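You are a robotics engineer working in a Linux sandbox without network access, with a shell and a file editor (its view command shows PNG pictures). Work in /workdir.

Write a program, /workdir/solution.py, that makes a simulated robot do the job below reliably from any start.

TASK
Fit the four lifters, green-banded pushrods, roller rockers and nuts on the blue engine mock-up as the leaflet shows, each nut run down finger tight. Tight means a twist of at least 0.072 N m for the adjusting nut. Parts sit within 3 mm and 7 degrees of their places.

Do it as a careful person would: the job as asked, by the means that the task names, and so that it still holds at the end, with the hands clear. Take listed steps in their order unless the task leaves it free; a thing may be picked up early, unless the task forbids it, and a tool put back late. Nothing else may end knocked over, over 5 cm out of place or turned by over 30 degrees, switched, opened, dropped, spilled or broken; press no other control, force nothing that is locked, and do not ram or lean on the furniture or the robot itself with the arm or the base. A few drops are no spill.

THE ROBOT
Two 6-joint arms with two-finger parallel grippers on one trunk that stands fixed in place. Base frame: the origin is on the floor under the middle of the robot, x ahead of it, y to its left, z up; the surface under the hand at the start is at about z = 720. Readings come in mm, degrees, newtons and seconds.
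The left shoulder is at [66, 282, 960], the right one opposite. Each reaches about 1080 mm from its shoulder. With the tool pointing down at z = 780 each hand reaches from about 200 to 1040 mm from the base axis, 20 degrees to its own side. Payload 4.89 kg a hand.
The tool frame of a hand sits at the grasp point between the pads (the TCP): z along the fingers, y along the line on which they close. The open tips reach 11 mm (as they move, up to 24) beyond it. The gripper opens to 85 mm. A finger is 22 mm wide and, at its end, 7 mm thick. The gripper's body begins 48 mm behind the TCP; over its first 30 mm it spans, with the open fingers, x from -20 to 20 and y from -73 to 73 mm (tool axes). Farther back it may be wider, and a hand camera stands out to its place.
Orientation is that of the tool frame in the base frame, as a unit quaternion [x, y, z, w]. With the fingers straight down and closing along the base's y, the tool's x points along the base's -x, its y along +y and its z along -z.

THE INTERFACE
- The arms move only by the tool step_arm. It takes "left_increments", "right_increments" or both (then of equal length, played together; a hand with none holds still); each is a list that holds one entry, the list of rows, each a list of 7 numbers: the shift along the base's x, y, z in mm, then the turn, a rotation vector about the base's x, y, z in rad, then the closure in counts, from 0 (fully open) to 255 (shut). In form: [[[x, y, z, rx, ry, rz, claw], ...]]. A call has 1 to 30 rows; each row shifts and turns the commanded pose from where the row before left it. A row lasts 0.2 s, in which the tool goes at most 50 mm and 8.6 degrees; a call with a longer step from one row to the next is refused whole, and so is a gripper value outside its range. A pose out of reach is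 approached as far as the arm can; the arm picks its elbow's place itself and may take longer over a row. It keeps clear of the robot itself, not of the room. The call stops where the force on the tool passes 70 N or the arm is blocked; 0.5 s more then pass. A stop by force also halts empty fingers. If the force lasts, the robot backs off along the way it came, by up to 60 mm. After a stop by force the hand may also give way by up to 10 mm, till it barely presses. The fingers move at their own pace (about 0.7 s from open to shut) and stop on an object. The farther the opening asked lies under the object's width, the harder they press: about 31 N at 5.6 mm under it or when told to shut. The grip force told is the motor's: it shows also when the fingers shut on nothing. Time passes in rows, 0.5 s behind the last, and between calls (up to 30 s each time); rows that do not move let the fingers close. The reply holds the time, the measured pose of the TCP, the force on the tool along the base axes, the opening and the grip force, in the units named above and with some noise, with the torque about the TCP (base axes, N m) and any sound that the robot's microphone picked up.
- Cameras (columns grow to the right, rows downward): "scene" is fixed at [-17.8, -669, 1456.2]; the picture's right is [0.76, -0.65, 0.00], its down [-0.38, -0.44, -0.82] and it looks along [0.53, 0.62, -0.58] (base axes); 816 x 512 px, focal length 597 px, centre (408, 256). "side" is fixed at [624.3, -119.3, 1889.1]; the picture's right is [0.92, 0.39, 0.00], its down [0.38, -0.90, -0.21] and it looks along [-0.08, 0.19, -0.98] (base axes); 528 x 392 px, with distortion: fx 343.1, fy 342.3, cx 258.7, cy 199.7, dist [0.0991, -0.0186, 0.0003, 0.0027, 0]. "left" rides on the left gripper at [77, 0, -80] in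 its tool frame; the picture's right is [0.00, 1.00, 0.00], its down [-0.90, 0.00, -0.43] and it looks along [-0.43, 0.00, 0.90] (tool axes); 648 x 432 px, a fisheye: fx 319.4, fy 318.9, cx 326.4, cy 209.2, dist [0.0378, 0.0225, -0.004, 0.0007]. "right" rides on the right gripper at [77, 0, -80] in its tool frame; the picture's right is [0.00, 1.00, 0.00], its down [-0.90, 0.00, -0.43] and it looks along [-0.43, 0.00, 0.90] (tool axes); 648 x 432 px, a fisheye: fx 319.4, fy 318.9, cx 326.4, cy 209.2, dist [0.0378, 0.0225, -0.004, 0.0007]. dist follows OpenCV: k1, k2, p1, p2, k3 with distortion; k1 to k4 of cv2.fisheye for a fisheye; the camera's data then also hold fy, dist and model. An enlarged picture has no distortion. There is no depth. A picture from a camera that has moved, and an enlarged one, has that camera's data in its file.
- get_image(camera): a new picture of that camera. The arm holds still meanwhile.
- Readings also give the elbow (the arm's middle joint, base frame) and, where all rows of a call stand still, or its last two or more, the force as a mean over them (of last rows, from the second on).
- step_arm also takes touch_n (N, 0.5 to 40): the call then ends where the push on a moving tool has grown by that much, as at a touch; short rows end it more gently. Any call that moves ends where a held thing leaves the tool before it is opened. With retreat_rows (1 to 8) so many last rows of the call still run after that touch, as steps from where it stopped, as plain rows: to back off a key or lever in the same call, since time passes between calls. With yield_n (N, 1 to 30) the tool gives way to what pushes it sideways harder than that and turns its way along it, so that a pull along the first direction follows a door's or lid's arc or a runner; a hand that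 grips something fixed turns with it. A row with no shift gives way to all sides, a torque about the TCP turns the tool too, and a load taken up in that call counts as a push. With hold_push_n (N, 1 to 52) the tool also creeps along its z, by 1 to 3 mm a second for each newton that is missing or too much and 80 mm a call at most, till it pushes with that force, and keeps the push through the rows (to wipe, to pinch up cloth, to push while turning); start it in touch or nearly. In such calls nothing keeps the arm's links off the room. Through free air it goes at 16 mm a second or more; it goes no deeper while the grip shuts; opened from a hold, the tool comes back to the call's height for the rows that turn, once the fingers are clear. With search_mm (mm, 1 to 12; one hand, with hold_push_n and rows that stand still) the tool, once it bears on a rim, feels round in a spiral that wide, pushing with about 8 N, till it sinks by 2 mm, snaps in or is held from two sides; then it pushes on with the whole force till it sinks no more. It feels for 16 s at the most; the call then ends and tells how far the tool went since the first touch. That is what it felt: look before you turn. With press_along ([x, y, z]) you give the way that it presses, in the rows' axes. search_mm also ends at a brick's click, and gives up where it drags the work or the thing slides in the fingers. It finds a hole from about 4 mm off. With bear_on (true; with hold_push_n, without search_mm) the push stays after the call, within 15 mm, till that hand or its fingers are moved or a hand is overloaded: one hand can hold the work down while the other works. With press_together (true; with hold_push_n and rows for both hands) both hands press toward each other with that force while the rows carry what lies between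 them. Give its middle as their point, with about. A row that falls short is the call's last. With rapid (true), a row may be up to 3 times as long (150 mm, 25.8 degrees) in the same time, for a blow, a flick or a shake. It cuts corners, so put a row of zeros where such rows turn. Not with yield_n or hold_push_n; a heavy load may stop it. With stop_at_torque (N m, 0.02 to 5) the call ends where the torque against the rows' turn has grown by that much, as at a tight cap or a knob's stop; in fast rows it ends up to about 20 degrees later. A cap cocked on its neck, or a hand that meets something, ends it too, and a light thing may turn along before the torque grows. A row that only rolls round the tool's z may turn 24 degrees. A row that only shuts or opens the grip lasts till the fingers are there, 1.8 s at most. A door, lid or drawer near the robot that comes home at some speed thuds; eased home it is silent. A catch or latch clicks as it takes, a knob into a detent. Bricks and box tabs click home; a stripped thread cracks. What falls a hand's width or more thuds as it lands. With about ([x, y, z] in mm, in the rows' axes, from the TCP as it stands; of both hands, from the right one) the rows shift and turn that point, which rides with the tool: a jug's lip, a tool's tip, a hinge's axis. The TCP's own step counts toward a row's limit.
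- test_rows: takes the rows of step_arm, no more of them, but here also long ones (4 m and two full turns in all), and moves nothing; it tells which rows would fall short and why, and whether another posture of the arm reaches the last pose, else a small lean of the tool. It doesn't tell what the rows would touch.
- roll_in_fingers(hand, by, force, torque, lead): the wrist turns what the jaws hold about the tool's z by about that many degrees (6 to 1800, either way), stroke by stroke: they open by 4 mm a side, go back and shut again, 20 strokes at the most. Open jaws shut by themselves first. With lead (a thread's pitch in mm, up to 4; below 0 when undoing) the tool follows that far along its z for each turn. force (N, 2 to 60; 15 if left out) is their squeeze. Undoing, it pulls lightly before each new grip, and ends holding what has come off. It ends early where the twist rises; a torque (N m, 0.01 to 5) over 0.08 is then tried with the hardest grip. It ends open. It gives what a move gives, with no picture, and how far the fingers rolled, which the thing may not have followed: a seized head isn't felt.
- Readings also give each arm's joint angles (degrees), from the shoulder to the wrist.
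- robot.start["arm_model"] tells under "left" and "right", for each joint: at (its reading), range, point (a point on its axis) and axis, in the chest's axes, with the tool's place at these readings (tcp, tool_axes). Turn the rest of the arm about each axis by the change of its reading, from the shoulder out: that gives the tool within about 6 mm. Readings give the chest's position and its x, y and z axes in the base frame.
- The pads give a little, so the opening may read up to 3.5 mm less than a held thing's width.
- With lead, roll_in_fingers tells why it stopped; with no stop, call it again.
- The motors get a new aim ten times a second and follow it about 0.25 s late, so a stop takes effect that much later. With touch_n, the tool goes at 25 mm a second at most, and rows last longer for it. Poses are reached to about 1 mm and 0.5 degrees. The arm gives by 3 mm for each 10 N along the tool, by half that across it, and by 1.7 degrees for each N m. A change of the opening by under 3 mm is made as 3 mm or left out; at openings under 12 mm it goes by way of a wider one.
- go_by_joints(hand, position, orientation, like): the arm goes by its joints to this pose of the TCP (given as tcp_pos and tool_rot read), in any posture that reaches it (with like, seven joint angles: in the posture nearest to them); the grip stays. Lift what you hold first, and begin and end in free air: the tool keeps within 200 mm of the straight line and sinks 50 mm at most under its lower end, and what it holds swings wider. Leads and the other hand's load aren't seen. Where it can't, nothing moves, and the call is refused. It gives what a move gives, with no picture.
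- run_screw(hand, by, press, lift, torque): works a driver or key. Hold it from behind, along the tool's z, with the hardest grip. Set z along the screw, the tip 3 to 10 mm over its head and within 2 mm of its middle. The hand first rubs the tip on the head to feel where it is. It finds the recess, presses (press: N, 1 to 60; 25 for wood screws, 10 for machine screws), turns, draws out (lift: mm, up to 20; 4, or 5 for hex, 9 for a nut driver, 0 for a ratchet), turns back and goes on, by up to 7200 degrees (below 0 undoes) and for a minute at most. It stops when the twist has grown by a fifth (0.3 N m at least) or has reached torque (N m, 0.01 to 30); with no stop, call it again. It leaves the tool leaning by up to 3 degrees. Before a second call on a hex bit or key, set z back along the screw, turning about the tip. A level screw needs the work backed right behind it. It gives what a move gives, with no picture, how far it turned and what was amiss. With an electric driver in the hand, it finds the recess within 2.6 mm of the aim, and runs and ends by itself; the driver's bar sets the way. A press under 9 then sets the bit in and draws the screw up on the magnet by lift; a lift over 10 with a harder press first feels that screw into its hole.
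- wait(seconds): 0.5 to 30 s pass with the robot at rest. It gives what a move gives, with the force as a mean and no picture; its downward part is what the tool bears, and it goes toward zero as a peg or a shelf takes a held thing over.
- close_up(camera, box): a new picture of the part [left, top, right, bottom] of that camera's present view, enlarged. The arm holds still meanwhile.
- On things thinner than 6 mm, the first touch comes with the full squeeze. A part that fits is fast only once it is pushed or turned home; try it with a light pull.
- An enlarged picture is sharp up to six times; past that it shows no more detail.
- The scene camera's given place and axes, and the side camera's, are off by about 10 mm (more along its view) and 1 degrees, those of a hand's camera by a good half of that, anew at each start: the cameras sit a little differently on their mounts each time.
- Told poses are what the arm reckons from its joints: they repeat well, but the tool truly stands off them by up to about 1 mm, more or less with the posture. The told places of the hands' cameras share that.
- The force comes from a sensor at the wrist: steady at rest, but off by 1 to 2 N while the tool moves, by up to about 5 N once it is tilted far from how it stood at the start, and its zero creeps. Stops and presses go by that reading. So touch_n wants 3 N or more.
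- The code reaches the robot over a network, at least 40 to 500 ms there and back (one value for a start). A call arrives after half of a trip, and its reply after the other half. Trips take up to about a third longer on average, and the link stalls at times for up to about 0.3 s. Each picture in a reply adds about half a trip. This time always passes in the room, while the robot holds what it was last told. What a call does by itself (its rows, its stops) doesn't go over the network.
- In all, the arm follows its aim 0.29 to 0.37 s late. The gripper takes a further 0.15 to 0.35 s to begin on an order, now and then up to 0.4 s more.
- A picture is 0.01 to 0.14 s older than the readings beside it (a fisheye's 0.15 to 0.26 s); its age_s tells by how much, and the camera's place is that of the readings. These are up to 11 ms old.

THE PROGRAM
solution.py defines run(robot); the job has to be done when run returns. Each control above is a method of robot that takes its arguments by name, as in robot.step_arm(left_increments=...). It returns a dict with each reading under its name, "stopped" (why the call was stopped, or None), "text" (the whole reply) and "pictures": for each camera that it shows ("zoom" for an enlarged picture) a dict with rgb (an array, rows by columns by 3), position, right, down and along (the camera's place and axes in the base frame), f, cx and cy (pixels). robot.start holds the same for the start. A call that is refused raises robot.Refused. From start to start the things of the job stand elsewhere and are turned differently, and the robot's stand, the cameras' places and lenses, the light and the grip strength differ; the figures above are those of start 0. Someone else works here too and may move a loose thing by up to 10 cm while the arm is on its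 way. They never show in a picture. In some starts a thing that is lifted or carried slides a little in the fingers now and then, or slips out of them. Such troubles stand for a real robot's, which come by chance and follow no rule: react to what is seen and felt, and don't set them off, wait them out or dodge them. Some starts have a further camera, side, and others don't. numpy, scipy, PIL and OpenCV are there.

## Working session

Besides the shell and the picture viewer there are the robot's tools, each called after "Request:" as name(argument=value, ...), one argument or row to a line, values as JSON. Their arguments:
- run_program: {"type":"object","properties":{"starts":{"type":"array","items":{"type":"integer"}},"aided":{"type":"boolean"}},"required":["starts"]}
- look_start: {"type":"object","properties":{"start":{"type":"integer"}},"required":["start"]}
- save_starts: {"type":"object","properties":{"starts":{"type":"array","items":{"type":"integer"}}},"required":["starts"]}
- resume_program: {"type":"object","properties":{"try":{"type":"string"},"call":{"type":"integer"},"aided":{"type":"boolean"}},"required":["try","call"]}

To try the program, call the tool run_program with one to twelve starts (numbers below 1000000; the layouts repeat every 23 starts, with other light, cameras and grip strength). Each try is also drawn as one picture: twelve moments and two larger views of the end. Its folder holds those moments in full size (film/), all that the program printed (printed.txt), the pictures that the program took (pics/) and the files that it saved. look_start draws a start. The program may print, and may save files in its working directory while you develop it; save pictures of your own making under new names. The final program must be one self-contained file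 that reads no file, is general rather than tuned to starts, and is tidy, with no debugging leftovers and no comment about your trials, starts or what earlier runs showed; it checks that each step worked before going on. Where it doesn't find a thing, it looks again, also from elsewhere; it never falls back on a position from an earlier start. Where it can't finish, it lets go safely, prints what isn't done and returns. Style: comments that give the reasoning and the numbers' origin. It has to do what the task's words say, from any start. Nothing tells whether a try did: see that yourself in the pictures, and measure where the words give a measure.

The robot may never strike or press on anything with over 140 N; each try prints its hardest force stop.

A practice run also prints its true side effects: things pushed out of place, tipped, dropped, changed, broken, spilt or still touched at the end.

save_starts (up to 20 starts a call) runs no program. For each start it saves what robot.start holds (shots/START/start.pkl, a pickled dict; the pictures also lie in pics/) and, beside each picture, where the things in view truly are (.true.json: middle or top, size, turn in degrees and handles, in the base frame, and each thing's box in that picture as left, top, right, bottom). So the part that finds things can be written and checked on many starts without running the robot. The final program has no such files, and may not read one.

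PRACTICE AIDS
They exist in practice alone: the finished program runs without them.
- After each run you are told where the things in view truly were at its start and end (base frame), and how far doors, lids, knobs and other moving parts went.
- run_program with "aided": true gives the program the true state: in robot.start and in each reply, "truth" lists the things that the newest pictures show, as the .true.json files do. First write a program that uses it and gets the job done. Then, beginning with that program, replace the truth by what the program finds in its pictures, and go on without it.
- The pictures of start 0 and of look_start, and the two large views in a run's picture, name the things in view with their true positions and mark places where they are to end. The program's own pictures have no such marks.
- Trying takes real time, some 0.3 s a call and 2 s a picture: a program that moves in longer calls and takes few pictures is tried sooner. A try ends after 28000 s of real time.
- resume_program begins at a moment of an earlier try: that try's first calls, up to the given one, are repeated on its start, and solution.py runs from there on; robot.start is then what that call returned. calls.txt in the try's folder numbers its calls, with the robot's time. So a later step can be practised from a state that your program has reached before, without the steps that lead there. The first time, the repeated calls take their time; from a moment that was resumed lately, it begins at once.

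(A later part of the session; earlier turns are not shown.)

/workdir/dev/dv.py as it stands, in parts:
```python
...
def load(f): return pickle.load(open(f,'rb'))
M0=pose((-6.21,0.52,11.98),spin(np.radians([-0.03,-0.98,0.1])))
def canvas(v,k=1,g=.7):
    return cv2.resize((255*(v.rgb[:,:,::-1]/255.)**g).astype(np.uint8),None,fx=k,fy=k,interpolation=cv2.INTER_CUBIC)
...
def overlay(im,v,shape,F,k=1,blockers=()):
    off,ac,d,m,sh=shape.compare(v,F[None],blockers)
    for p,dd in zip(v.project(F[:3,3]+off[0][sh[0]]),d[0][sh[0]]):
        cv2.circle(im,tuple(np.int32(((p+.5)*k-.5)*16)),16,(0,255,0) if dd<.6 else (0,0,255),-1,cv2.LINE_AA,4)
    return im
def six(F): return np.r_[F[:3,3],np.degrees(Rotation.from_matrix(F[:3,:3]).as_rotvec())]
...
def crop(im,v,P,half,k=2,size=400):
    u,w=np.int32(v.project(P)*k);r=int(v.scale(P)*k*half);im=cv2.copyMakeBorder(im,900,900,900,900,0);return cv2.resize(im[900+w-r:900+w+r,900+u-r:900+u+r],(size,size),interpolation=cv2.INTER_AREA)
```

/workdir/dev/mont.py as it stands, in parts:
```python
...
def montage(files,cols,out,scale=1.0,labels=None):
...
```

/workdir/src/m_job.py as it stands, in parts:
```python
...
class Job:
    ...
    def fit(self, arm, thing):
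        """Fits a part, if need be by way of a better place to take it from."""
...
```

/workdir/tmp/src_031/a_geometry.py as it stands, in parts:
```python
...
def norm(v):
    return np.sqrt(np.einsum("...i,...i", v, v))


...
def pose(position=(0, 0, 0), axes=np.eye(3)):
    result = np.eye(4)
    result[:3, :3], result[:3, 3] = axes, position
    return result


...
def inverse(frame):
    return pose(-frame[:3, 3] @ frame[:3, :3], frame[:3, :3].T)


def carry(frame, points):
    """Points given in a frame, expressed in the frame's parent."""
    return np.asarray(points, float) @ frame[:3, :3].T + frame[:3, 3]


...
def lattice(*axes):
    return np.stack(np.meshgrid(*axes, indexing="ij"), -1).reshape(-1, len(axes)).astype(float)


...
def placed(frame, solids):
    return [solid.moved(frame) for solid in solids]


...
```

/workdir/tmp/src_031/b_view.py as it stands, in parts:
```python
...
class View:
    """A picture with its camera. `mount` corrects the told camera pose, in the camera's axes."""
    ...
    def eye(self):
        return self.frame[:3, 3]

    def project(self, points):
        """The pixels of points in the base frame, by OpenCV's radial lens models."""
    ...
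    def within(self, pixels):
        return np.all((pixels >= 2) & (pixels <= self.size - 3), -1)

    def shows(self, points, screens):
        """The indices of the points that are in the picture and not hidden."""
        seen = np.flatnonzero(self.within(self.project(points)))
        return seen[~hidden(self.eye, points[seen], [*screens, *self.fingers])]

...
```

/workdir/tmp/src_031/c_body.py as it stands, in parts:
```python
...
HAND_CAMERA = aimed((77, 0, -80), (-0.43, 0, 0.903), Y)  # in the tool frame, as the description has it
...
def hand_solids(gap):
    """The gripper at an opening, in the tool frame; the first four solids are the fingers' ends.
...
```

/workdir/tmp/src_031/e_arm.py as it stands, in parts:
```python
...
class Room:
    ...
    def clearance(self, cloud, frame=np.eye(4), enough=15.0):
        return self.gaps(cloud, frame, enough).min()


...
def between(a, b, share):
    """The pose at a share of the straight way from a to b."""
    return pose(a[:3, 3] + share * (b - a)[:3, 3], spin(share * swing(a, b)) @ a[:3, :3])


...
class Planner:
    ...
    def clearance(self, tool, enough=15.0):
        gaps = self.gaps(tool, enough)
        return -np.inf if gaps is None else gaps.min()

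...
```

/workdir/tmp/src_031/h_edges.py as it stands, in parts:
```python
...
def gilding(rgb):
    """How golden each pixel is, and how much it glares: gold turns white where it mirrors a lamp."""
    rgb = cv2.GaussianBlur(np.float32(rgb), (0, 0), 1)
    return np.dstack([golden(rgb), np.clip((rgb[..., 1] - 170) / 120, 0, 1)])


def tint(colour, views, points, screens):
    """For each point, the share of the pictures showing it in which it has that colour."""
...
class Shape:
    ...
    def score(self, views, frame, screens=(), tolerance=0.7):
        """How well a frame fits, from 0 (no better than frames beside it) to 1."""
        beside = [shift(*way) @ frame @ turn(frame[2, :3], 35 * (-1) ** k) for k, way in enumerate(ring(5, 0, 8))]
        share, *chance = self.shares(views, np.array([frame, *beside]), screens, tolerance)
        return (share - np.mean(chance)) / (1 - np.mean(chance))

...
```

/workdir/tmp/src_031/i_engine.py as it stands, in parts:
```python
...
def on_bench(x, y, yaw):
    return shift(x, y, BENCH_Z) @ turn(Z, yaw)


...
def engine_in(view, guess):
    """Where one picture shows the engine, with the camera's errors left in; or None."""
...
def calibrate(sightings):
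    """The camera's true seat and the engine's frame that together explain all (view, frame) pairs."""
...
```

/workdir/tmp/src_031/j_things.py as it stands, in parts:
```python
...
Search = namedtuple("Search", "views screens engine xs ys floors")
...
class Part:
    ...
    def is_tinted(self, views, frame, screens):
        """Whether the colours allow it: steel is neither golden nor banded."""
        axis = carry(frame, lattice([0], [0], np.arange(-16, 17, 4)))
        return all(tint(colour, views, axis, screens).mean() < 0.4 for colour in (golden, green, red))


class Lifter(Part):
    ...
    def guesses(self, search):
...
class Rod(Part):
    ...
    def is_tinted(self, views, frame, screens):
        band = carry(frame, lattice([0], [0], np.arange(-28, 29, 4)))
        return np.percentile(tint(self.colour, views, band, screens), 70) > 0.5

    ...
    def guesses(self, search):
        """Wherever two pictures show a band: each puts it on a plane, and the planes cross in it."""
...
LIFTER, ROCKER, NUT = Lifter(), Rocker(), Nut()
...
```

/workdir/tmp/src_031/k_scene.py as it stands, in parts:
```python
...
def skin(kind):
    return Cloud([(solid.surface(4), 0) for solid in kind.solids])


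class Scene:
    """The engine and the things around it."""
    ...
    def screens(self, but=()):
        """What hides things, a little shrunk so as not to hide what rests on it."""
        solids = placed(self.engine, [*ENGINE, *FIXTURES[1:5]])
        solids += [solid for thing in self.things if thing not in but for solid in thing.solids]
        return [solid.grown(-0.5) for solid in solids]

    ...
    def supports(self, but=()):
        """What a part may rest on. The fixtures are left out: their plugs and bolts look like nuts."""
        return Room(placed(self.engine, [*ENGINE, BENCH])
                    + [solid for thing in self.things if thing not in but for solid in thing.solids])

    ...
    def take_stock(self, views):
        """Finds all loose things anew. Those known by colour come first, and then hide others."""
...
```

View /workdir/runs/031_start136/film.png

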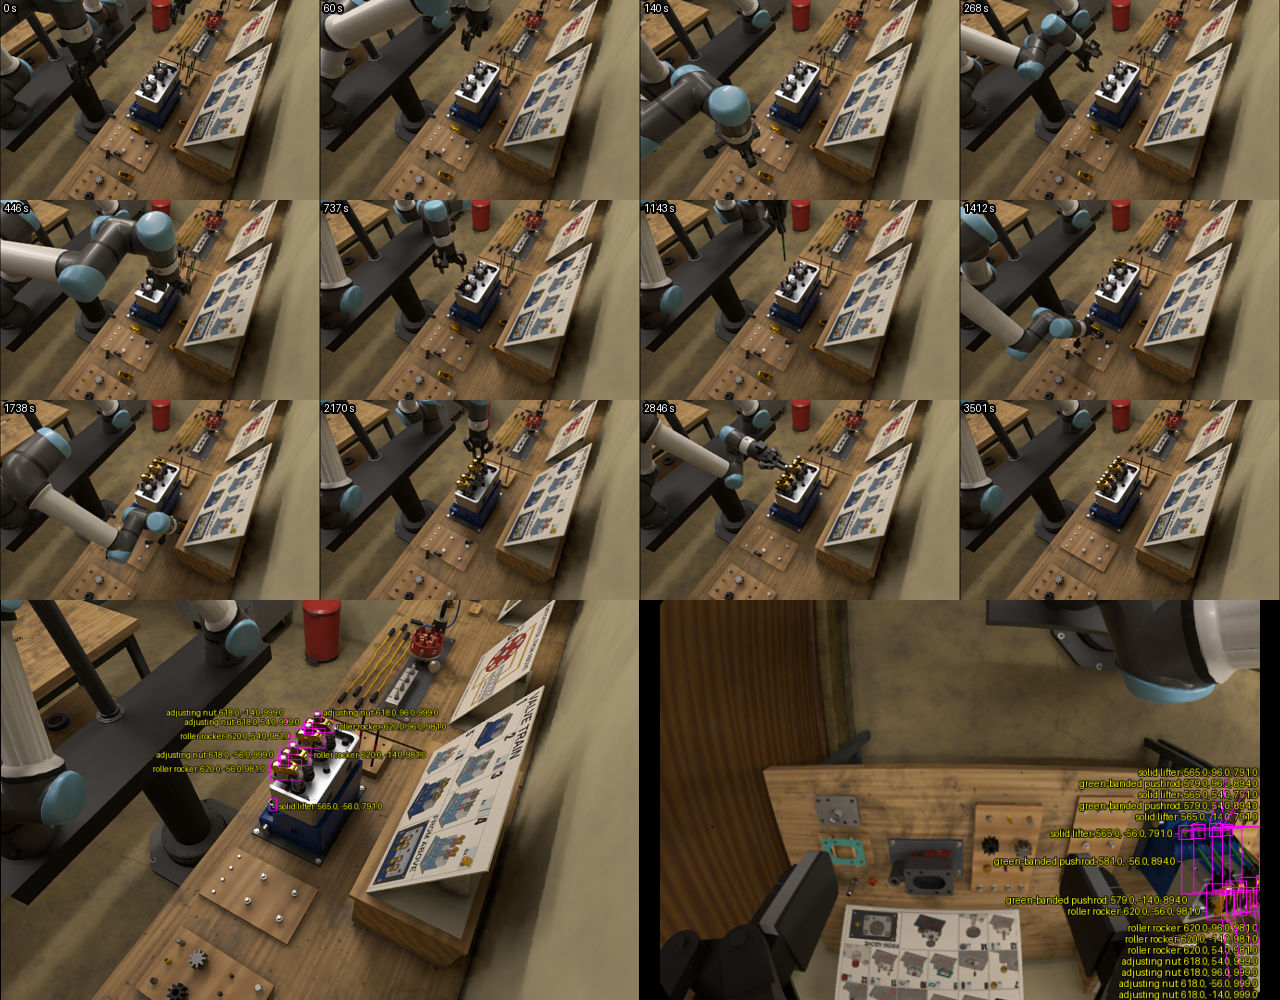

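```bash
cd /workdir; grep -c . tmp/k1.txt; grep XXX tmp/k1.txt; pgrep -af u14; ls runs/031_start136 runs/031_start136/film; ls runs/031_start136/pics | tail -4; for d in runs/02[689]*; do [ -f $d/log.txt ] && echo -n "$d:$(grep -c 'TROUBLE.*left the tool' $d/log.txt) "; done
```

```text
110
101 rS [226, -113, 12] ------ XXX 13s
131 pl [198, 62, 4] ------ XXX 68s
153 pl [215, 35, 4] ------ XXX 49s
208 pl [222, 146, 4] ------ XXX 68s
runs/031_start136:
calls.txt
film
film.png
pics
printed.txt
solution.py

runs/031_start136/film:
00_0s.png
01_60s.png
02_140s.png
03_268s.png
04_446s.png
05_737s.png
06_1143s.png
07_1412s.png
08_1738s.png
09_2170s.png
10_2846s.png
11_3501s.png
993_zoom.json
993_zoom.png
995_zoom.json
995_zoom.png
runs/026_start26:1 runs/026_start28:0 runs/026_start30:2 runs/026_start32:5 runs/026_start36:0 runs/026_start43:0 runs/028_start55:0 runs/028_start56:0 runs/028_start57:0 runs/028_start59:0 runs/028_start60:0 runs/028_start61:0 runs/028_start62:0 runs/028_start63:0 runs/028_start64:0 runs/028_start65:0 runs/028_start67:0 runs/028_start68:0 runs/029_start55:0 runs/029_start56:0 runs/029_start57:0 runs/029_start59:0 runs/029_start60:0 runs/029_start61:1 runs/029_start62:0 runs/029_start64:0 
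```

Request:
run_program(
  starts=[230,233,235,237,238,239,247,250],
)

```text
start 230: the program ran to its end; ended at 3088 s after 921 calls; force stops 0; side effects: none; picture: runs/032_start230/film.png
truly, at the start (base frame, mm): solid lifter middle [396.0, 212.0, 731.0], turned -102.0 degrees; green-banded pushrod middle [620.0, 316.0, 809.0], turned -93.0 degrees; roller rocker middle [611.0, -148.0, 741.0], turned 92.0 degrees; solid lifter middle [362.0, 354.0, 745.0], turned 62.0 degrees; green-banded pushrod middle [615.0, 220.0, 809.0], turned -93.0 degrees; roller rocker middle [480.0, -376.0, 739.0], turned 15.0 degrees; solid lifter middle [586.0, 353.0, 745.0], turned 37.0 degrees; green-banded pushrod middle [685.0, 313.0, 809.0], turned -93.0 degrees; roller rocker middle [706.0, -55.0, 739.0], turned 163.0 degrees; solid lifter middle [439.0, 310.0, 745.0], turned -71.0 degrees; green-banded pushrod middle [682.0, 265.0, 809.0], turned -93.0 degrees; roller rocker middle [713.0, -161.0, 739.0], turned 137.0 degrees; adjusting nut middle [382.0, -144.0, 728.0], turned -13.0 degrees; adjusting nut middle [697.0, -304.0, 728.0], turned -57.0 degrees; adjusting nut middle [416.0, -310.0, 740.0], turned -107.0 degrees; adjusting nut middle [650.0, -342.0, 728.0], turned -44.0 degrees
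truly, at the end (base frame, mm): solid lifter middle [465.0, -56.0, 791.0], turned 121.0 degrees; green-banded pushrod middle [479.0, -14.0, 894.0], turned -91.0 degrees; roller rocker middle [520.0, 96.0, 981.0], turned 179.0 degrees; solid lifter middle [465.0, 96.0, 791.0], turned -73.0 degrees; green-banded pushrod middle [479.0, 96.0, 894.0], turned -89.0 degrees; roller rocker middle [520.0, 54.0, 981.0], turned -179.0 degrees; solid lifter middle [465.0, -14.0, 791.0], turned 172.0 degrees; green-banded pushrod middle [479.0, 54.0, 894.0], turned -101.0 degrees; roller rocker middle [520.0, -56.0, 981.0], turned -180.0 degrees; solid lifter middle [465.0, 54.0, 791.0], turned -54.0 degrees; green-banded pushrod middle [479.0, -56.0, 894.0], turned -150.0 degrees; roller rocker middle [520.0, -14.0, 981.0], turned 179.0 degrees; adjusting nut middle [518.0, -56.0, 999.0], turned 39.0 degrees; adjusting nut middle [518.0, 96.0, 999.0], turned 51.0 degrees; adjusting nut middle [518.0, -14.0, 999.0], turned 39.0 degrees; adjusting nut middle [518.0, 54.0, 999.0], turned 50.0 degrees
All sixteen parts are fitted, and the nuts are tight.

start 233: the program ran to its end; ended at 4092 s after 1734 calls; force stops 0; side effects: none; picture: runs/032_start233/film.png
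truly, at the start (base frame, mm): solid lifter middle [724.0, 256.0, 745.0], turned -28.0 degrees; green-banded pushrod middle [612.0, 374.0, 809.0], turned -90.0 degrees; roller rocker middle [731.0, -68.0, 739.0], turned -30.0 degrees; solid lifter middle [424.0, 390.0, 745.0], turned 90.0 degrees; green-banded pushrod middle [612.0, 278.0, 809.0], turned -90.0 degrees; roller rocker middle [495.0, -346.0, 738.0], turned -70.0 degrees; solid lifter middle [462.0, 233.0, 745.0], turned 102.0 degrees; green-banded pushrod middle [677.0, 374.0, 809.0], turned -90.0 degrees; roller rocker middle [748.0, 27.0, 739.0], turned 34.0 degrees; solid lifter middle [543.0, 408.0, 745.0], turned -138.0 degrees; green-banded pushrod middle [677.0, 327.0, 809.0], turned -90.0 degrees; roller rocker middle [783.0, -132.0, 739.0], turned -158.0 degrees; adjusting nut middle [597.0, -97.0, 732.0], turned 112.0 degrees; adjusting nut middle [413.0, -128.0, 728.0], turned 76.0 degrees; adjusting nut middle [640.0, -110.0, 740.0], turned -61.0 degrees; adjusting nut middle [486.0, -117.0, 740.0], turned -105.0 degrees
truly, at the end (base frame, mm): solid lifter middle [515.0, -6.0, 791.0], turned 62.0 degrees; green-banded pushrod middle [530.0, 36.0, 894.0], turned -104.0 degrees; roller rocker middle [570.0, 147.0, 981.0], turned 179.0 degrees; solid lifter middle [515.0, 36.0, 791.0], turned -58.0 degrees; green-banded pushrod middle [530.0, 104.0, 894.0], turned -105.0 degrees; roller rocker middle [495.0, -346.0, 738.0], turned -70.0 degrees; solid lifter middle [515.0, 146.0, 791.0], turned 177.0 degrees; green-banded pushrod middle [530.0, 147.0, 894.0], turned -105.0 degrees; roller rocker middle [570.0, 105.0, 981.0], turned -180.0 degrees; solid lifter middle [515.0, 104.0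, 791.0], turned -18.0 degrees; green-banded pushrod middle [530.0, -6.0, 894.0], turned -105.0 degrees; roller rocker middle [570.0, 37.0, 981.0], turned -178.0 degrees; adjusting nut middle [597.0, -97.0, 732.0], turned 112.0 degrees; adjusting nut middle [413.0, -128.0, 728.0], turned 76.0 degrees; adjusting nut middle [640.0, -110.0, 740.0], turned -61.0 degrees; adjusting nut middle [486.0, -117.0, 740.0], turned -105.0 degrees
Trying again, as no rocker is where one was seen.
Trying again, as a nut is no longer where it was seen.
Trying again, as no more rockers are to be seen.
Trying again, as no more rockers are to be seen.
Trying again, as no rocker is where one was seen.
Trying again, as no more rockers are to be seen.
Trying again, as no more rockers are to be seen.
Trying again, as no more rockers are to be seen.
Trying again, as no more rockers are to be seen.
Trying again, as no more rockers are to be seen.
Trying again, as no more rockers are to be seen.
Trying again, as no more rockers are to be seen.
Giving up, as it makes no more headway. Not done: 1 rocker(s), 4 nut(s)

start 235: the program ran to its end; ended at 3572 s after 1170 calls; force stops 0; side effects: none; picture: runs/032_start235/film.png
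truly, at the start (base frame, mm): solid lifter middle [447.0, -171.0, 745.0], turned -107.0 degrees; green-banded pushrod middle [608.0, 183.0, 809.0], turned -91.0 degrees; roller rocker middle [743.0, -314.0, 739.0], turned 46.0 degrees; solid lifter middle [575.0, 36.0, 745.0], turned -150.0 degrees; green-banded pushrod middle [606.0, 87.0, 809.0], turned -91.0 degrees; roller rocker middle [519.0, -354.0, 751.0], turned -81.0 degrees; solid lifter middle [726.0, 139.0, 745.0], turned 109.0 degrees; green-banded pushrod middle [673.0, 181.0, 809.0], turned -91.0 degrees; roller rocker middle [528.0, -292.0, 740.0], turned -16.0 degrees; solid lifter middle [458.0, 8.0, 745.0], turned -71.0 degrees; green-banded pushrod middle [672.0, 134.0, 809.0], turned -91.0 degrees; roller rocker middle [516.0, -517.0, 733.0], turned -180.0 degrees; adjusting nut middle [450.0, -239.0, 728.0], turned 52.0 degrees; adjusting nut middle [729.0, -204.0, 728.0], turned 171.0 degrees; adjusting nut middle [756.0, -386.0, 728.0], turned 157.0 degrees; adjusting nut middle [419.0, -465.0, 728.0], turned -146.0 degrees
truly, at the end (base frame, mm): solid lifter middle [515.0, -54.0, 791.0], turned -60.0 degrees; green-banded pushrod middle [529.0, -96.0, 894.0], turned -106.0 degrees; roller rocker middle [570.0, -54.0, 981.0], turned 179.0 degrees; solid lifter middle [515.0, -206.0, 791.0], turned -93.0 degrees; green-banded pushrod middle [529.0, -164.0, 894.0], turned -104.0 degrees; roller rocker middle [570.0, -206.0, 981.0], turned 179.0 degrees; solid lifter middle [515.0, -164.0, 791.0], turned -117.0 degrees; green-banded pushrod middle [529.0, -54.0, 894.0], turned -104.0 degrees; roller rocker middle [570.0, -164.0, 981.0], turned 180.0 degrees; solid lifter middle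 [515.0, -96.0, 791.0], turned -56.0 degrees; green-banded pushrod middle [529.0, -206.0, 894.0], turned -105.0 degrees; roller rocker middle [570.0, -96.0, 981.0], turned 179.0 degrees; adjusting nut middle [568.0, -164.0, 999.0], turned 17.0 degrees; adjusting nut middle [568.0, -206.0, 999.0], turned 78.0 degrees; adjusting nut middle [568.0, -96.0, 999.0], turned 160.0 degrees; adjusting nut middle [568.0, -54.0, 999.0], turned 32.0 degrees
Trying again, as no more rockers are to be seen.
Trying again, as the right arm stopped on its way: stopped in row 24 (right hand): the held thing left the tool; the commanded pose is now the measured one.
All sixteen parts are fitted, and the nuts are tight.

start 237: the program ran to its end; ended at 4468 s after 1741 calls; force stops 0; side effects: vt lifter3 on the floor; picture: runs/032_start237/film.png
truly, at the start (base frame, mm): solid lifter middle [846.0, 71.0, 745.0], turned -174.0 degrees; green-banded pushrod middle [704.0, 156.0, 809.0], turned -98.0 degrees; roller rocker middle [733.0, -290.0, 738.0], turned -161.0 degrees; solid lifter middle [709.0, 24.0, 751.0], turned 116.0 degrees; green-banded pushrod middle [691.0, 61.0, 809.0], turned -98.0 degrees; roller rocker middle [836.0, -200.0, 739.0], turned -61.0 degrees; solid lifter middle [674.0, 199.0, 745.0], turned -73.0 degrees; green-banded pushrod middle [768.0, 147.0, 809.0], turned -98.0 degrees; roller rocker middle [833.0, -455.0, 739.0], turned -67.0 degrees; solid lifter middle [561.0, -141.0, 745.0], turned -52.0 degrees; green-banded pushrod middle [761.0, 100.0, 809.0], turned -98.0 degrees; roller rocker middle [830.0, -143.0, 739.0], turned 26.0 degrees; adjusting nut middle [706.0, -503.0, 728.0], turned 53.0 degrees; adjusting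 nut middle [553.0, -239.0, 728.0], turned -6.0 degrees; adjusting nut middle [604.0, -472.0, 728.0], turned 92.0 degrees; adjusting nut middle [682.0, -386.0, 740.0], turned -150.0 degrees
truly, at the end (base frame, mm): solid lifter middle [615.0, -54.0, 791.0], turned -77.0 degrees; green-banded pushrod middle [704.0, 156.0, 809.0], turned -98.0 degrees; roller rocker middle [733.0, -290.0, 738.0], turned -161.0 degrees; solid lifter middle [615.0, -164.0, 791.0], turned -14.0 degrees; green-banded pushrod middle [598.0, 239.0, 724.0], turned -90.0 degrees; roller rocker middle [836.0, -200.0, 739.0], turned -61.0 degrees; solid lifter middle [615.0, -96.0, 791.0], turned 13.0 degrees; green-banded pushrod middle [768.0, 147.0, 809.0], turned -98.0 degrees; roller rocker middle [833.0, -455.0, 739.0], turned -67.0 degrees; solid lifter middle [31.0, -251.0, 11.0], turned -79.0 degrees; green-banded pushrod middle [761.0, 100.0, 809.0], turned -98.0 degrees; roller rocker middle [830.0, -143.0, 739.0], turned 26.0 degrees; adjusting nut middle [706.0, -503.0, 728.0], turned 53.0 degrees; adjusting nut middle [553.0, -239.0, 728.0], turned -6.0 degrees; adjusting nut middle [604.0, -472.0, 728.0], turned 92.0 degrees; adjusting nut middle [682.0, -386.0, 740.0], turned -150.0 degrees
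Trying again, as the left arm stopped on its way: stopped in row 11 (left hand): the held thing left the tool; the commanded pose is now the measured one.
Trying again, as the left hand stopped in a narrow place: stopped in row 12 (left hand): the held thing left the tool; the commanded pose is now the measured one.
Trying again, as a lifter is no longer where it was seen.
Trying again, as no lifter is where one was seen.
Trying again, as no lifter is where one was seen.
Trying again, as no lifter is where one was seen.
Trying again, as no lifter is where one was seen.
Trying again, as no more lifters are to be seen.
Trying again, as no lifter is where one was seen.
Trying again, as no lifter is where one was seen.
Trying again, as no lifter is where one was seen.
Trying again, as no more lifters are to be seen.
Trying again, as no lifter is where one was seen.
Trying again, as no more lifters are to be seen.
Trying again, as no lifter is where one was seen.
Trying again, as no more lifters are to be seen.
Trying again, as no more lifters are to be seen.
Giving up, as it makes no more headway. Not done: 1 lifter(s), 4 pushrod(s), 4 rocker(s), 4 nut(s)

start 238: the program ran to its end; ended at 4482 s after 1372 calls; force stops 0; side effects: none; picture: runs/032_start238/film.png
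truly, at the start (base frame, mm): solid lifter middle [775.0, 198.0, 745.0], turned 93.0 degrees; green-banded pushrod middle [684.0, 252.0, 809.0], turned -100.0 degrees; roller rocker middle [511.0, -448.0, 733.0], turned 2.0 degrees; solid lifter middle [490.0, 246.0, 745.0], turned 139.0 degrees; green-banded pushrod middle [667.0, 157.0, 809.0], turned -100.0 degrees; roller rocker middle [570.0, -409.0, 733.0], turned 140.0 degrees; solid lifter middle [504.0, 55.0, 745.0], turned 102.0 degrees; green-banded pushrod middle [748.0, 240.0, 809.0], turned -100.0 degrees; roller rocker middle [625.0, -456.0, 739.0], turned 12.0 degrees; solid lifter middle [813.0, 272.0, 745.0], turned 71.0 degrees; green-banded pushrod middle [739.0, 193.0, 809.0], turned -100.0 degrees; roller rocker middle [579.0, -203.0, 739.0], turned -24.0 degrees; adjusting nut middle [462.0, -27.0, 728.0], turned -169.0 degrees; adjusting nut middle [503.0, -112.0, 728.0], turned -89.0 degrees; adjusting nut middle [801.0, -344.0, 728.0], turned -35.0 degrees; adjusting nut middle [499.0, -77.0, 728.0], turned 18.0 degrees
truly, at the end (base frame, mm): solid lifter middle [565.0, -106.0, 791.0], turned 104.0 degrees; green-banded pushrod middle [579.0, -106.0, 894.0], turned -107.0 degrees; roller rocker middle [620.0, 46.0, 981.0], turned 179.0 degrees; solid lifter middle [565.0, -64.0, 791.0], turned 122.0 degrees; green-banded pushrod middle [579.0, 46.0, 894.0], turned -76.0 degrees; roller rocker middle [620.0, -64.0, 981.0], turned -180.0 degrees; solid lifter middle [565.0, 46.0, 791.0], turned 104.0 degrees; green-banded pushrod middle [579.0, -64.0, 894.0], turned -121.0 degrees; roller rocker middle [620.0, -106.0, 981.0], turned 180.0 degrees; solid lifter middle [565.0, 4.0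, 791.0], turned -155.0 degrees; green-banded pushrod middle [579.0, 4.0, 894.0], turned -106.0 degrees; roller rocker middle [620.0, 4.0, 981.0], turned 179.0 degrees; adjusting nut middle [618.0, 46.0, 999.0], turned 38.0 degrees; adjusting nut middle [618.0, -64.0, 999.0], turned 38.0 degrees; adjusting nut middle [618.0, 4.0, 999.0], turned 82.0 degrees; adjusting nut middle [618.0, -106.0, 999.0], turned 79.0 degrees
Trying again, as the right hand stopped in a narrow place: stopped in row 8 (right hand): the held thing left the tool; the commanded pose is now the measured one.
Trying again, as the right arm stopped on its way: stopped in row 10 (right hand): the held thing left the tool; the commanded pose is now the measured one.
Trying again, as the right hand stopped in a narrow place: stopped in row 8 (right hand): the held thing left the tool; the commanded pose is now the measured one.
Trying again, as the right hand stopped in a narrow place: stopped in row 5 (right hand): the held thing left the tool; the commanded pose is now the measured one.
All sixteen parts are fitted, and the nuts are tight.

start 239: the program ran to its end; ended at 4080 s after 1185 calls; force stops 0; side effects: none; picture: runs/032_start239/film.png
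truly, at the start (base frame, mm): solid lifter middle [659.0, 203.0, 750.0], turned 178.0 degrees; green-banded pushrod middle [519.0, 249.0, 809.0], turned -46.0 degrees; roller rocker middle [850.0, 173.0, 737.0], turned -63.0 degrees; solid lifter middle [647.0, -100.0, 731.0], turned -41.0 degrees; green-banded pushrod middle [586.0, 181.0, 809.0], turned -46.0 degrees; roller rocker middle [878.0, -214.0, 751.0], turned -46.0 degrees; solid lifter middle [617.0, 351.0, 745.0], turned 62.0 degrees; green-banded pushrod middle [566.0, 295.0, 809.0], turned -46.0 degrees; roller rocker middle [866.0, -47.0, 741.0], turned 136.0 degrees; solid lifter middle [693.0, 325.0, 745.0], turned 121.0 degrees; green-banded pushrod middle [599.0, 261.0, 809.0], turned -46.0 degrees; roller rocker middle [947.0, 13.0, 739.0], turned -86.0 degrees; adjusting nut middle [664.0, -132.0, 728.0], turned -71.0 degrees; adjusting nut middle [885.0, -126.0, 740.0], turned -169.0 degrees; adjusting nut middle [1027.0, -55.0, 728.0], turned -7.0 degrees; adjusting nut middle [757.0, -131.0, 736.0], turned 11.0 degrees
truly, at the end (base frame, mm): solid lifter middle [722.0, -65.0, 791.0], turned -150.0 degrees; green-banded pushrod middle [702.0, -24.0, 894.0], turned -46.0 degrees; roller rocker middle [683.0, 52.0, 981.0], turned -135.0 degrees; solid lifter middle [692.0, -35.0, 791.0], turned -61.0 degrees; green-banded pushrod middle [732.0, -54.0, 894.0], turned -63.0 degrees; roller rocker middle [653.0, 82.0, 981.0], turned -137.0 degrees; solid lifter middle [614.0, 43.0, 791.0], turned 152.0 degrees; green-banded pushrod middle [625.0, 53.0, 894.0], turned -60.0 degrees; roller rocker middle [731.0, 4.0, 981.0], turned -136.0 degrees; solid lifter middle [644.0, 13.0, 791.0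], turned -136.0 degrees; green-banded pushrod middle [654.0, 24.0, 894.0], turned -59.0 degrees; roller rocker middle [761.0, -25.0, 980.0], turned -135.0 degrees; adjusting nut middle [652.0, 80.0, 999.0], turned 137.0 degrees; adjusting nut middle [730.0, 3.0, 999.0], turned 89.0 degrees; adjusting nut middle [759.0, -27.0, 999.0], turned 85.0 degrees; adjusting nut middle [682.0, 51.0, 999.0], turned 176.0 degrees
All sixteen parts are fitted, and the nuts are tight.

start 247: the program ran to its end; ended at 3180 s after 946 calls; force stops 0; side effects: none; picture: runs/032_start247/film.png
truly, at the start (base frame, mm): solid lifter middle [458.0, -14.0, 745.0], turned -178.0 degrees; green-banded pushrod middle [560.0, 113.0, 809.0], turned -94.0 degrees; roller rocker middle [614.0, -564.0, 739.0], turned -66.0 degrees; solid lifter middle [704.0, 23.0, 745.0], turned 58.0 degrees; green-banded pushrod middle [554.0, 17.0, 809.0], turned -94.0 degrees; roller rocker middle [368.0, -337.0, 739.0], turned 75.0 degrees; solid lifter middle [388.0, -134.0, 745.0], turned 85.0 degrees; green-banded pushrod middle [625.0, 108.0, 809.0], turned -94.0 degrees; roller rocker middle [699.0, -360.0, 739.0], turned -16.0 degrees; solid lifter middle [716.0, 154.0, 745.0], turned -98.0 degrees; green-banded pushrod middle [622.0, 61.0, 809.0], turned -94.0 degrees; roller rocker middle [719.0, -197.0, 739.0], turned -128.0 degrees; adjusting nut middle [386.0, -461.0, 735.0], turned -39.0 degrees; adjusting nut middle [676.0, -462.0, 728.0], turned -143.0 degrees; adjusting nut middle [553.0, -457.0, 740.0], turned -179.0 degrees; adjusting nut middle [716.0, -302.0, 728.0], turned -137.0 degrees
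truly, at the end (base frame, mm): solid lifter middle [465.0, -214.0, 791.0], turned -103.0 degrees; green-banded pushrod middle [479.0, -146.0, 894.0], turned -107.0 degrees; roller rocker middle [520.0, -104.0, 981.0], turned -179.0 degrees; solid lifter middle [465.0, -256.0, 791.0], turned 102.0 degrees; green-banded pushrod middle [479.0, -214.0, 894.0], turned -90.0 degrees; roller rocker middle [520.0, -214.0, 981.0], turned 179.0 degrees; solid lifter middle [465.0, -104.0, 791.0], turned 84.0 degrees; green-banded pushrod middle [479.0, -104.0, 894.0], turned -104.0 degrees; roller rocker middle [520.0, -146.0, 981.0], turned -179.0 degrees; solid lifter middle [465.0, -146.0, 791.0], turned 50.0 degrees; green-banded pushrod middle [479.0, -256.0, 894.0], turned -106.0 degrees; roller rocker middle [520.0, -256.0, 981.0], turned 179.0 degrees; adjusting nut middle [518.0, -146.0, 999.0], turned 39.0 degrees; adjusting nut middle [518.0, -214.0, 999.0], turned 22.0 degrees; adjusting nut middle [518.0, -104.0, 999.0], turned -153.0 degrees; adjusting nut middle [518.0, -256.0, 999.0], turned 89.0 degrees
All sixteen parts are fitted, and the nuts are tight.

start 250: the program ran to its end; ended at 4982 s after 1667 calls; force stops 0; side effects: none; picture: runs/032_start250/film.png
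truly, at the start (base frame, mm): solid lifter middle [380.0, -135.0, 745.0], turned 29.0 degrees; green-banded pushrod middle [593.0, 1.0, 809.0], turned -93.0 degrees; roller rocker middle [688.0, -391.0, 739.0], turned -83.0 degrees; solid lifter middle [391.0, -310.0, 745.0], turned 57.0 degrees; green-banded pushrod middle [588.0, -96.0, 809.0], turned -93.0 degrees; roller rocker middle [482.0, -435.0, 745.0], turned 18.0 degrees; solid lifter middle [573.0, 68.0, 745.0], turned -5.0 degrees; green-banded pushrod middle [658.0, -3.0, 809.0], turned -93.0 degrees; roller rocker middle [649.0, -593.0, 741.0], turned -13.0 degrees; solid lifter middle [678.0, -177.0, 745.0], turned 36.0 degrees; green-banded pushrod middle [655.0, -50.0, 809.0], turned -93.0 degrees; roller rocker middle [501.0, -642.0, 733.0], turned 12.0 degrees; adjusting nut middle [361.0, -536.0, 728.0], turned 138.0 degrees; adjusting nut middle [380.0, -237.0, 728.0], turned -103.0 degrees; adjusting nut middle [671.0, -335.0, 728.0], turned 172.0 degrees; adjusting nut middle [692.0, -496.0, 728.0], turned -132.0 degrees
truly, at the end (base frame, mm): solid lifter middle [465.0, -246.0, 791.0], turned 57.0 degrees; green-banded pushrod middle [480.0, -245.0, 894.0], turned -96.0 degrees; roller rocker middle [520.0, -246.0, 981.0], turned -178.0 degrees; solid lifter middle [465.0, -204.0, 791.0], turned 71.0 degrees; green-banded pushrod middle [480.0, -355.0, 894.0], turned -6.0 degrees; roller rocker middle [520.0, -356.0, 981.0], turned -178.0 degrees; solid lifter middle [465.0, -314.0, 791.0], turned 146.0 degrees; green-banded pushrod middle [479.0, -314.0, 894.0], turned -104.0 degrees; roller rocker middle [520.0, -204.0, 981.0], turned -180.0 degrees; solid lifter middle [465.0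, -356.0, 791.0], turned 96.0 degrees; green-banded pushrod middle [479.0, -204.0, 894.0], turned -105.0 degrees; roller rocker middle [520.0, -314.0, 981.0], turned -179.0 degrees; adjusting nut middle [518.0, -246.0, 999.0], turned 114.0 degrees; adjusting nut middle [518.0, -204.0, 999.0], turned 22.0 degrees; adjusting nut middle [518.0, -314.0, 999.0], turned -105.0 degrees; adjusting nut middle [518.0, -356.0, 999.0], turned 163.0 degrees
Trying again, as the left hand stopped in a narrow place: stopped in row 8 (left hand): the held thing left the tool; the commanded pose is now the measured one.
Trying again, as the right arm stopped on its way: stopped in row 30 (right hand): the held thing left the tool; the commanded pose is now the measured one.
Trying again, as the right hand stopped in a narrow place: stopped in row 12 (right hand): the held thing left the tool; the commanded pose is now the measured one.
Trying again, as the left arm stopped on its way: stopped in row 8 (left hand): the held thing left the tool; the commanded pose is now the measured one.
Trying again, as no more rockers are to be seen.
Trying again, as the right hand stopped in a narrow place: stopped in row 1 (right hand): the held thing left the tool; the commanded pose is now the measured one.
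All sixteen parts are fitted, and the nuts are tight.
```

```bash
cd /workdir; sed -n '80,200p' dev/dv.py; cat runs/032_start233/pics/$(ls runs/032_start233/pics | grep zoom.json | head -1) | tr -d ' \n' | cut -c1-500; echo; cat dev/mont.py
```

```text
    D=load(fs[-1]);D['views']=[(t,s,mkview(v),p) for t,s,v,p in D['views']];return D
KN={'solid lifter':LIFTER,'green-banded pushrod':GREEN_ROD,'roller rocker':ROCKER,'adjusting nut':NUT}
def report(sc,truth):
    o=[];used=set()
    for name,K in KN.items():
        s=K.name[:3]+':'
        for t in truth:
            if t['name']==name:
                c=[th for th in sc.things if th.kind is K and norm(th.middle-t['centre'])<15]
                if c:
                    used.add(id(c[0]));tl=angle(c[0].frame[:3,2],Z);dt=abs(tl-t['tilt'])
                    if K is GREEN_ROD: dt=min(dt,abs(180-tl-t['tilt']))
                    s+=f" {c[0].score*100:.0f}/{norm(c[0].middle-t['centre']):.0f}"+(f"!{dt:.0f}" if dt>12 else '')
                else: s+=f" MISS{carry(inverse(sc.engine),t['centre']).round().astype(int).tolist()}t{t['tilt']:.0f}".replace(', ',',')
        o.append(s)
    for th in sc.things:
        if id(th) not in used:
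            if isinstance(th.kind,Board) or th.kind is RED_ROD: o.append(f"{th.kind.name[:2]}{th.score*100:.0f}")
            else: o.append(f"FALSE-{th.kind.name[:3]}{th.score*100:.0f}{carry(inverse(sc.engine),th.middle).round().astype(int).tolist()}".replace(', ',','))
    return ' '.join(o)
KINDS={k.name:k for k in(LIFTER,GREEN_ROD,RED_ROD,ROCKER,NUT,STAND,PEG_BOARD,PUMP_TRAY)}
class Run:
    def __init__(s,name):
        s.dir=glob.glob(f'runs/{name}')[0];D=load(s.dir+'/ev.pkl');s.ev,s.vs=D['ev'],D['views']
        s.files=sorted(glob.glob(s.dir+'/pics/*zoom.png'),key=lambda f:int(os.path.basename(f).split('_')[0]))
    def view(s,i):
        v=View.__new__(View);v.__dict__.update(s.vs[i]);t,g=v.fingers;v.fingers=placed(t,hand_solids(g)[:10]);v.cache={};v.tool=t
        v.rgb=np.ascontiguousarray(cv2.imread(s.dir+f'/v{i}.jpg' if os.path.exists(s.dir+f'/v{i}.jpg') else s.files[i])[:,:,::-1]);return v
    def at(s,tag,p): return [e for e in s.ev if e['tag']==tag and e['pics']==p][0]
    def views(s,e): return [s.view(i) for i in range(e['pics']-e.get('n',1),e['pics'])]
    def job(s,e):
        r=Run.__new__(Run);r.start=load('shots/0/start.pkl');j=Job(r);j.scene=Scene(e['E'])
        for k,f,sc,st in e['things']: t=Thing(KINDS[k],f,sc);t.station=st;j.scene.things.append(t)
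        for a,(E,M,aim,gap) in zip(j.arms,e['arms']):
            a.engine,a.mount,a.aim=E,M,aim;q=posture(a.side,aim)
            a.reply=dict(a.reply,**{a.side+'_tcp_pos':aim[:3,3],a.side+'_tool_rot':Rotation.from_matrix(aim[:3,:3]).as_quat(),a.side+'_finger_gap':gap,a.side+'_joint angles':np.insert(q if q is not None else np.zeros(6),2,0)})
        return j
def crop(im,v,P,half,k=2,size=400):
    u,w=np.int32(v.project(P)*k);r=int(v.scale(P)*k*half);im=cv2.copyMakeBorder(im,900,900,900,900,0);return cv2.resize(im[900+w-r:900+w+r,900+u-r:900+u+r],(size,size),interpolation=cv2.INTER_AREA)
{"position":[361.8,64.5,1159.1],"right":[-0.57,0.6245,-0.534],"down":[0.3539,0.7731,0.5263],"along":[0.7416,0.111,-0.6616],"f":613.8,"cx":324.8,"cy":437.1,"age_s":0.2}

import sys,cv2,numpy as np
def montage(files,cols,out,scale=1.0,labels=None):
    ims=[cv2.imread(f) if isinstance(f,str) else f for f in files]
    ims=[cv2.resize(i,None,fx=scale,fy=scale,interpolation=cv2.INTER_AREA if scale<1 else cv2.INTER_CUBIC) for i in ims]
    h=max(i.shape[0] for i in ims);w=max(i.shape[1] for i in ims)
    rows=(len(ims)+cols-1)//cols
    M=np.zeros((rows*h,cols*w,3),np.uint8)
    for k,i in enumerate(ims):
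        r,c=divmod(k,cols);M[r*h:r*h+i.shape[0],c*w:c*w+i.shape[1]]=i
        l=labels[k] if labels else (files[k][-22:] if isinstance(files[k],str) else str(k))
        cv2.putText(M,l,(c*w+3,r*h+12),0,0.4,(0,255,255),1)
    cv2.imwrite(out,M)
if __name__=='__main__':
    montage(sys.argv[4:],int(sys.argv[2]),sys.argv[1],float(sys.argv[3]))
```

```bash
cd /workdir && cat >> dev/dv.py <<'EOF'
def rawviews(name,a=0,b=10**9,M=M0):
    out=[]
    for f in sorted(glob.glob(f'runs/{name}/pics/*zoom.json'),key=lambda f:int(os.path.basename(f).split('_')[0])):
        n=int(os.path.basename(f).split('_')[0])
        if a<=n<=b:
            v=View(dict(json.load(open(f)),rgb=cv2.imread(f[:-4]+'png')[:,:,::-1]),M);v.n=n;out.append(v)
    return out
EOF
cat > tmp/v3.py <<'EOF'
exec(open('dev/dv.py').read())
P=np.array([495,-346,738.])
V=[v for v in rawviews('032_start233',0,150) if v.within(v.project(P)) and (P-v.eye)@v.frame[:3,2]>50]
print([(v.n,v.eye.round()) for v in V])
montage([crop(canvas(v,2),v,P,110,2,320) for v in V[:8]],4,'tmp/m.png',labels=[str(v.n) for v in V[:8]])
EOF
python -W ignore tmp/v3.py
```

```text
[(7, array([ 482.,  213., 1201.])), (34, array([ 502.,  180., 1226.])), (46, array([351., 158., 883.])), (79, array([ 404.,  -23., 1159.])), (81, array([ 485., -211., 1129.])), (85, array([ 617., -389., 1104.])), (87, array([ 617., -389., 1104.])), (90, array([ 727., -231., 1133.])), (92, array([ 727., -231., 1133.])), (93, array([ 727., -231., 1133.])), (114, array([456., 363., 844.]))]
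```

View /workdir/tmp/m.png

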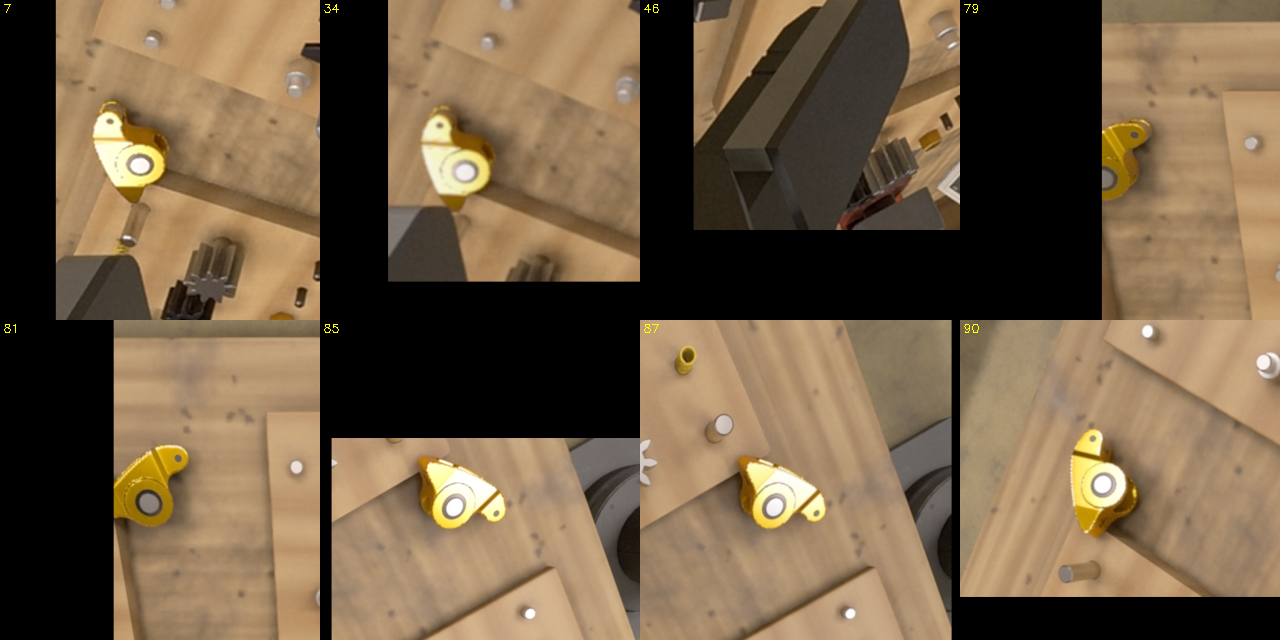

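```bash
cd /workdir && cat >> dev/dv.py <<'EOF'
def rawrun(name,E,b=10**9):
    """calibrated views of a run without the hook"""
    V=rawviews(name,0,b,np.eye(4))
    for v in V:
        v.tool=v.told@inverse(HAND_CAMERA);v.fingers=placed(v.tool,hand_solids(85)[:10])
    f=f'tmp/rawcal_{name}.pkl'
    if not os.path.exists(f):
        C=[]
        for g in (V[:6],V[6:12]):
            S=[(v,engine_in(v,E)) for v in g];C.append(calibrate([s for s in S if s[1] is not None]))
        pickle.dump(C,open(f,'wb'))
    C=load(f);first='left' if E[1,3]>0 else 'right'
    for v in V:
        side='left' if carry(inverse(E),v.eye)[1]>0 else 'right';v.frame=v.told@C[side!=first][0];v.cache={}
    return V,between(C[0][1],C[1][1],.5)
EOF
cat > tmp/v4.py <<'EOF'
exec(open('dev/dv.py').read())
P=np.array([495,-346,738.])
V,E=rawrun('032_start233',on_bench(568,70,0),100)
V=V[12:];print(len(V),six(E))
sc=Scene(E);sc.take_stock(V);print([(t.kind.name[:3],round(t.score,2),carry(inverse(E),t.middle).round()) for t in sc.things if t.kind is ROCKER or isinstance(t.kind,Board)])
sc.things=[t for t in sc.things if t.kind not in(ROCKER,LIFTER,NUT)]
S=Search(V,sc.screens(),E,*sc.PATCHES[0]);room=sc.supports()
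for g in ROCKER.guesses(S):
    m=carry(g[0],ROCKER.middle)
    if norm(m-P)<40:
        marks=carry(g[0],ROCKER.shape.points[::6]);W=[v for v in V if len(v.shows(marks,S.screens))>len(marks)/3]
        F,s=ROCKER.fit(W,g,S.screens);print(m-P,[v.n for v in W],s,ROCKER.shape.score(W,F,S.screens,1.),carry(F,ROCKER.middle)-P,F[2,:3],ROCKER.is_tinted(W,F,S.screens),room.clearance(skin(ROCKER),F),tint(golden,W,carry(F,lattice([-25,-10,10,25],[-7,7],[12])),S.screens).mean())
EOF
OMP_NUM_THREADS=1 python -W ignore tmp/v4.py
```

```text
31 [568.02  70.66 719.16   0.     0.     0.13]
[('pus', np.float64(0.73), array([  8., 255.,  30.])), ('peg', np.float64(0.51), array([   6., -254.,   10.])), ('pum', np.float64(0.67), array([  47., -518.,   18.])), ('roc', np.float64(0.76), array([ 163., -138.,   19.])), ('roc', np.float64(0.74), array([180., -43.,  20.])), ('roc', np.float64(0.73), array([ 215., -202.,   20.])), ('roc', np.float64(0.55), array([ -68., -422.,   20.]))]
[ 14.02 -15.48  -0.84] [79, 81, 85, 87, 90, 92, 93] 0.4700048137790767 0.5497282951753025 [ 6.15 -5.52  0.7 ] [0.11 0.95 0.3 ] True -3.233097725242729 0.3844778901526874
```

```bash
cd /workdir && cat > tmp/v5.py <<'EOF'
exec(open('dev/dv.py').read())
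P=np.array([495,-346,738.])
V,E=rawrun('032_start233',on_bench(568,70,0))
W=[v for v in V if norm(v.project(P)-v.size/2)<60 and (P-v.eye)@v.frame[:3,2]>50 and v.size[0]/v.scale(P)<200]
print([(v.n,norm(v.eye-P).round()) for v in W]);pickle.dump((W,E),open('tmp/w233.pkl','wb'))
ims=[]
for k in range(0,len(W),3):
    w=W[k:k+3];F,s=ROCKER.fit(w,[pose(P)@x for x in ROCKER.ways],[]);print(s,ROCKER.shape.score(w,F,[],1.),carry(F,ROCKER.middle)-P,F[2,:3])
    if k<3:
        ims+=[crop(overlay(canvas(v,2),v,ROCKER.shape,F,2),v,P,55,2,400) for v in w]
        ims+=[crop(cv2.resize(np.uint8(255*gilding(v.rgb)[...,[1,0,0]]),None,fx=2,fy=2),v,P,55,2,400) for v in w]
montage(ims,3,'tmp/m.png')
EOF
OMP_NUM_THREADS=1 python -W ignore tmp/v5.py
```

```text
[(549, np.float64(222.0)), (551, np.float64(222.0)), (553, np.float64(216.0))]
0.8231368303253153 0.8684750339675542 [0.05 1.27 0.16] [-0.32 -0.94  0.15]
```

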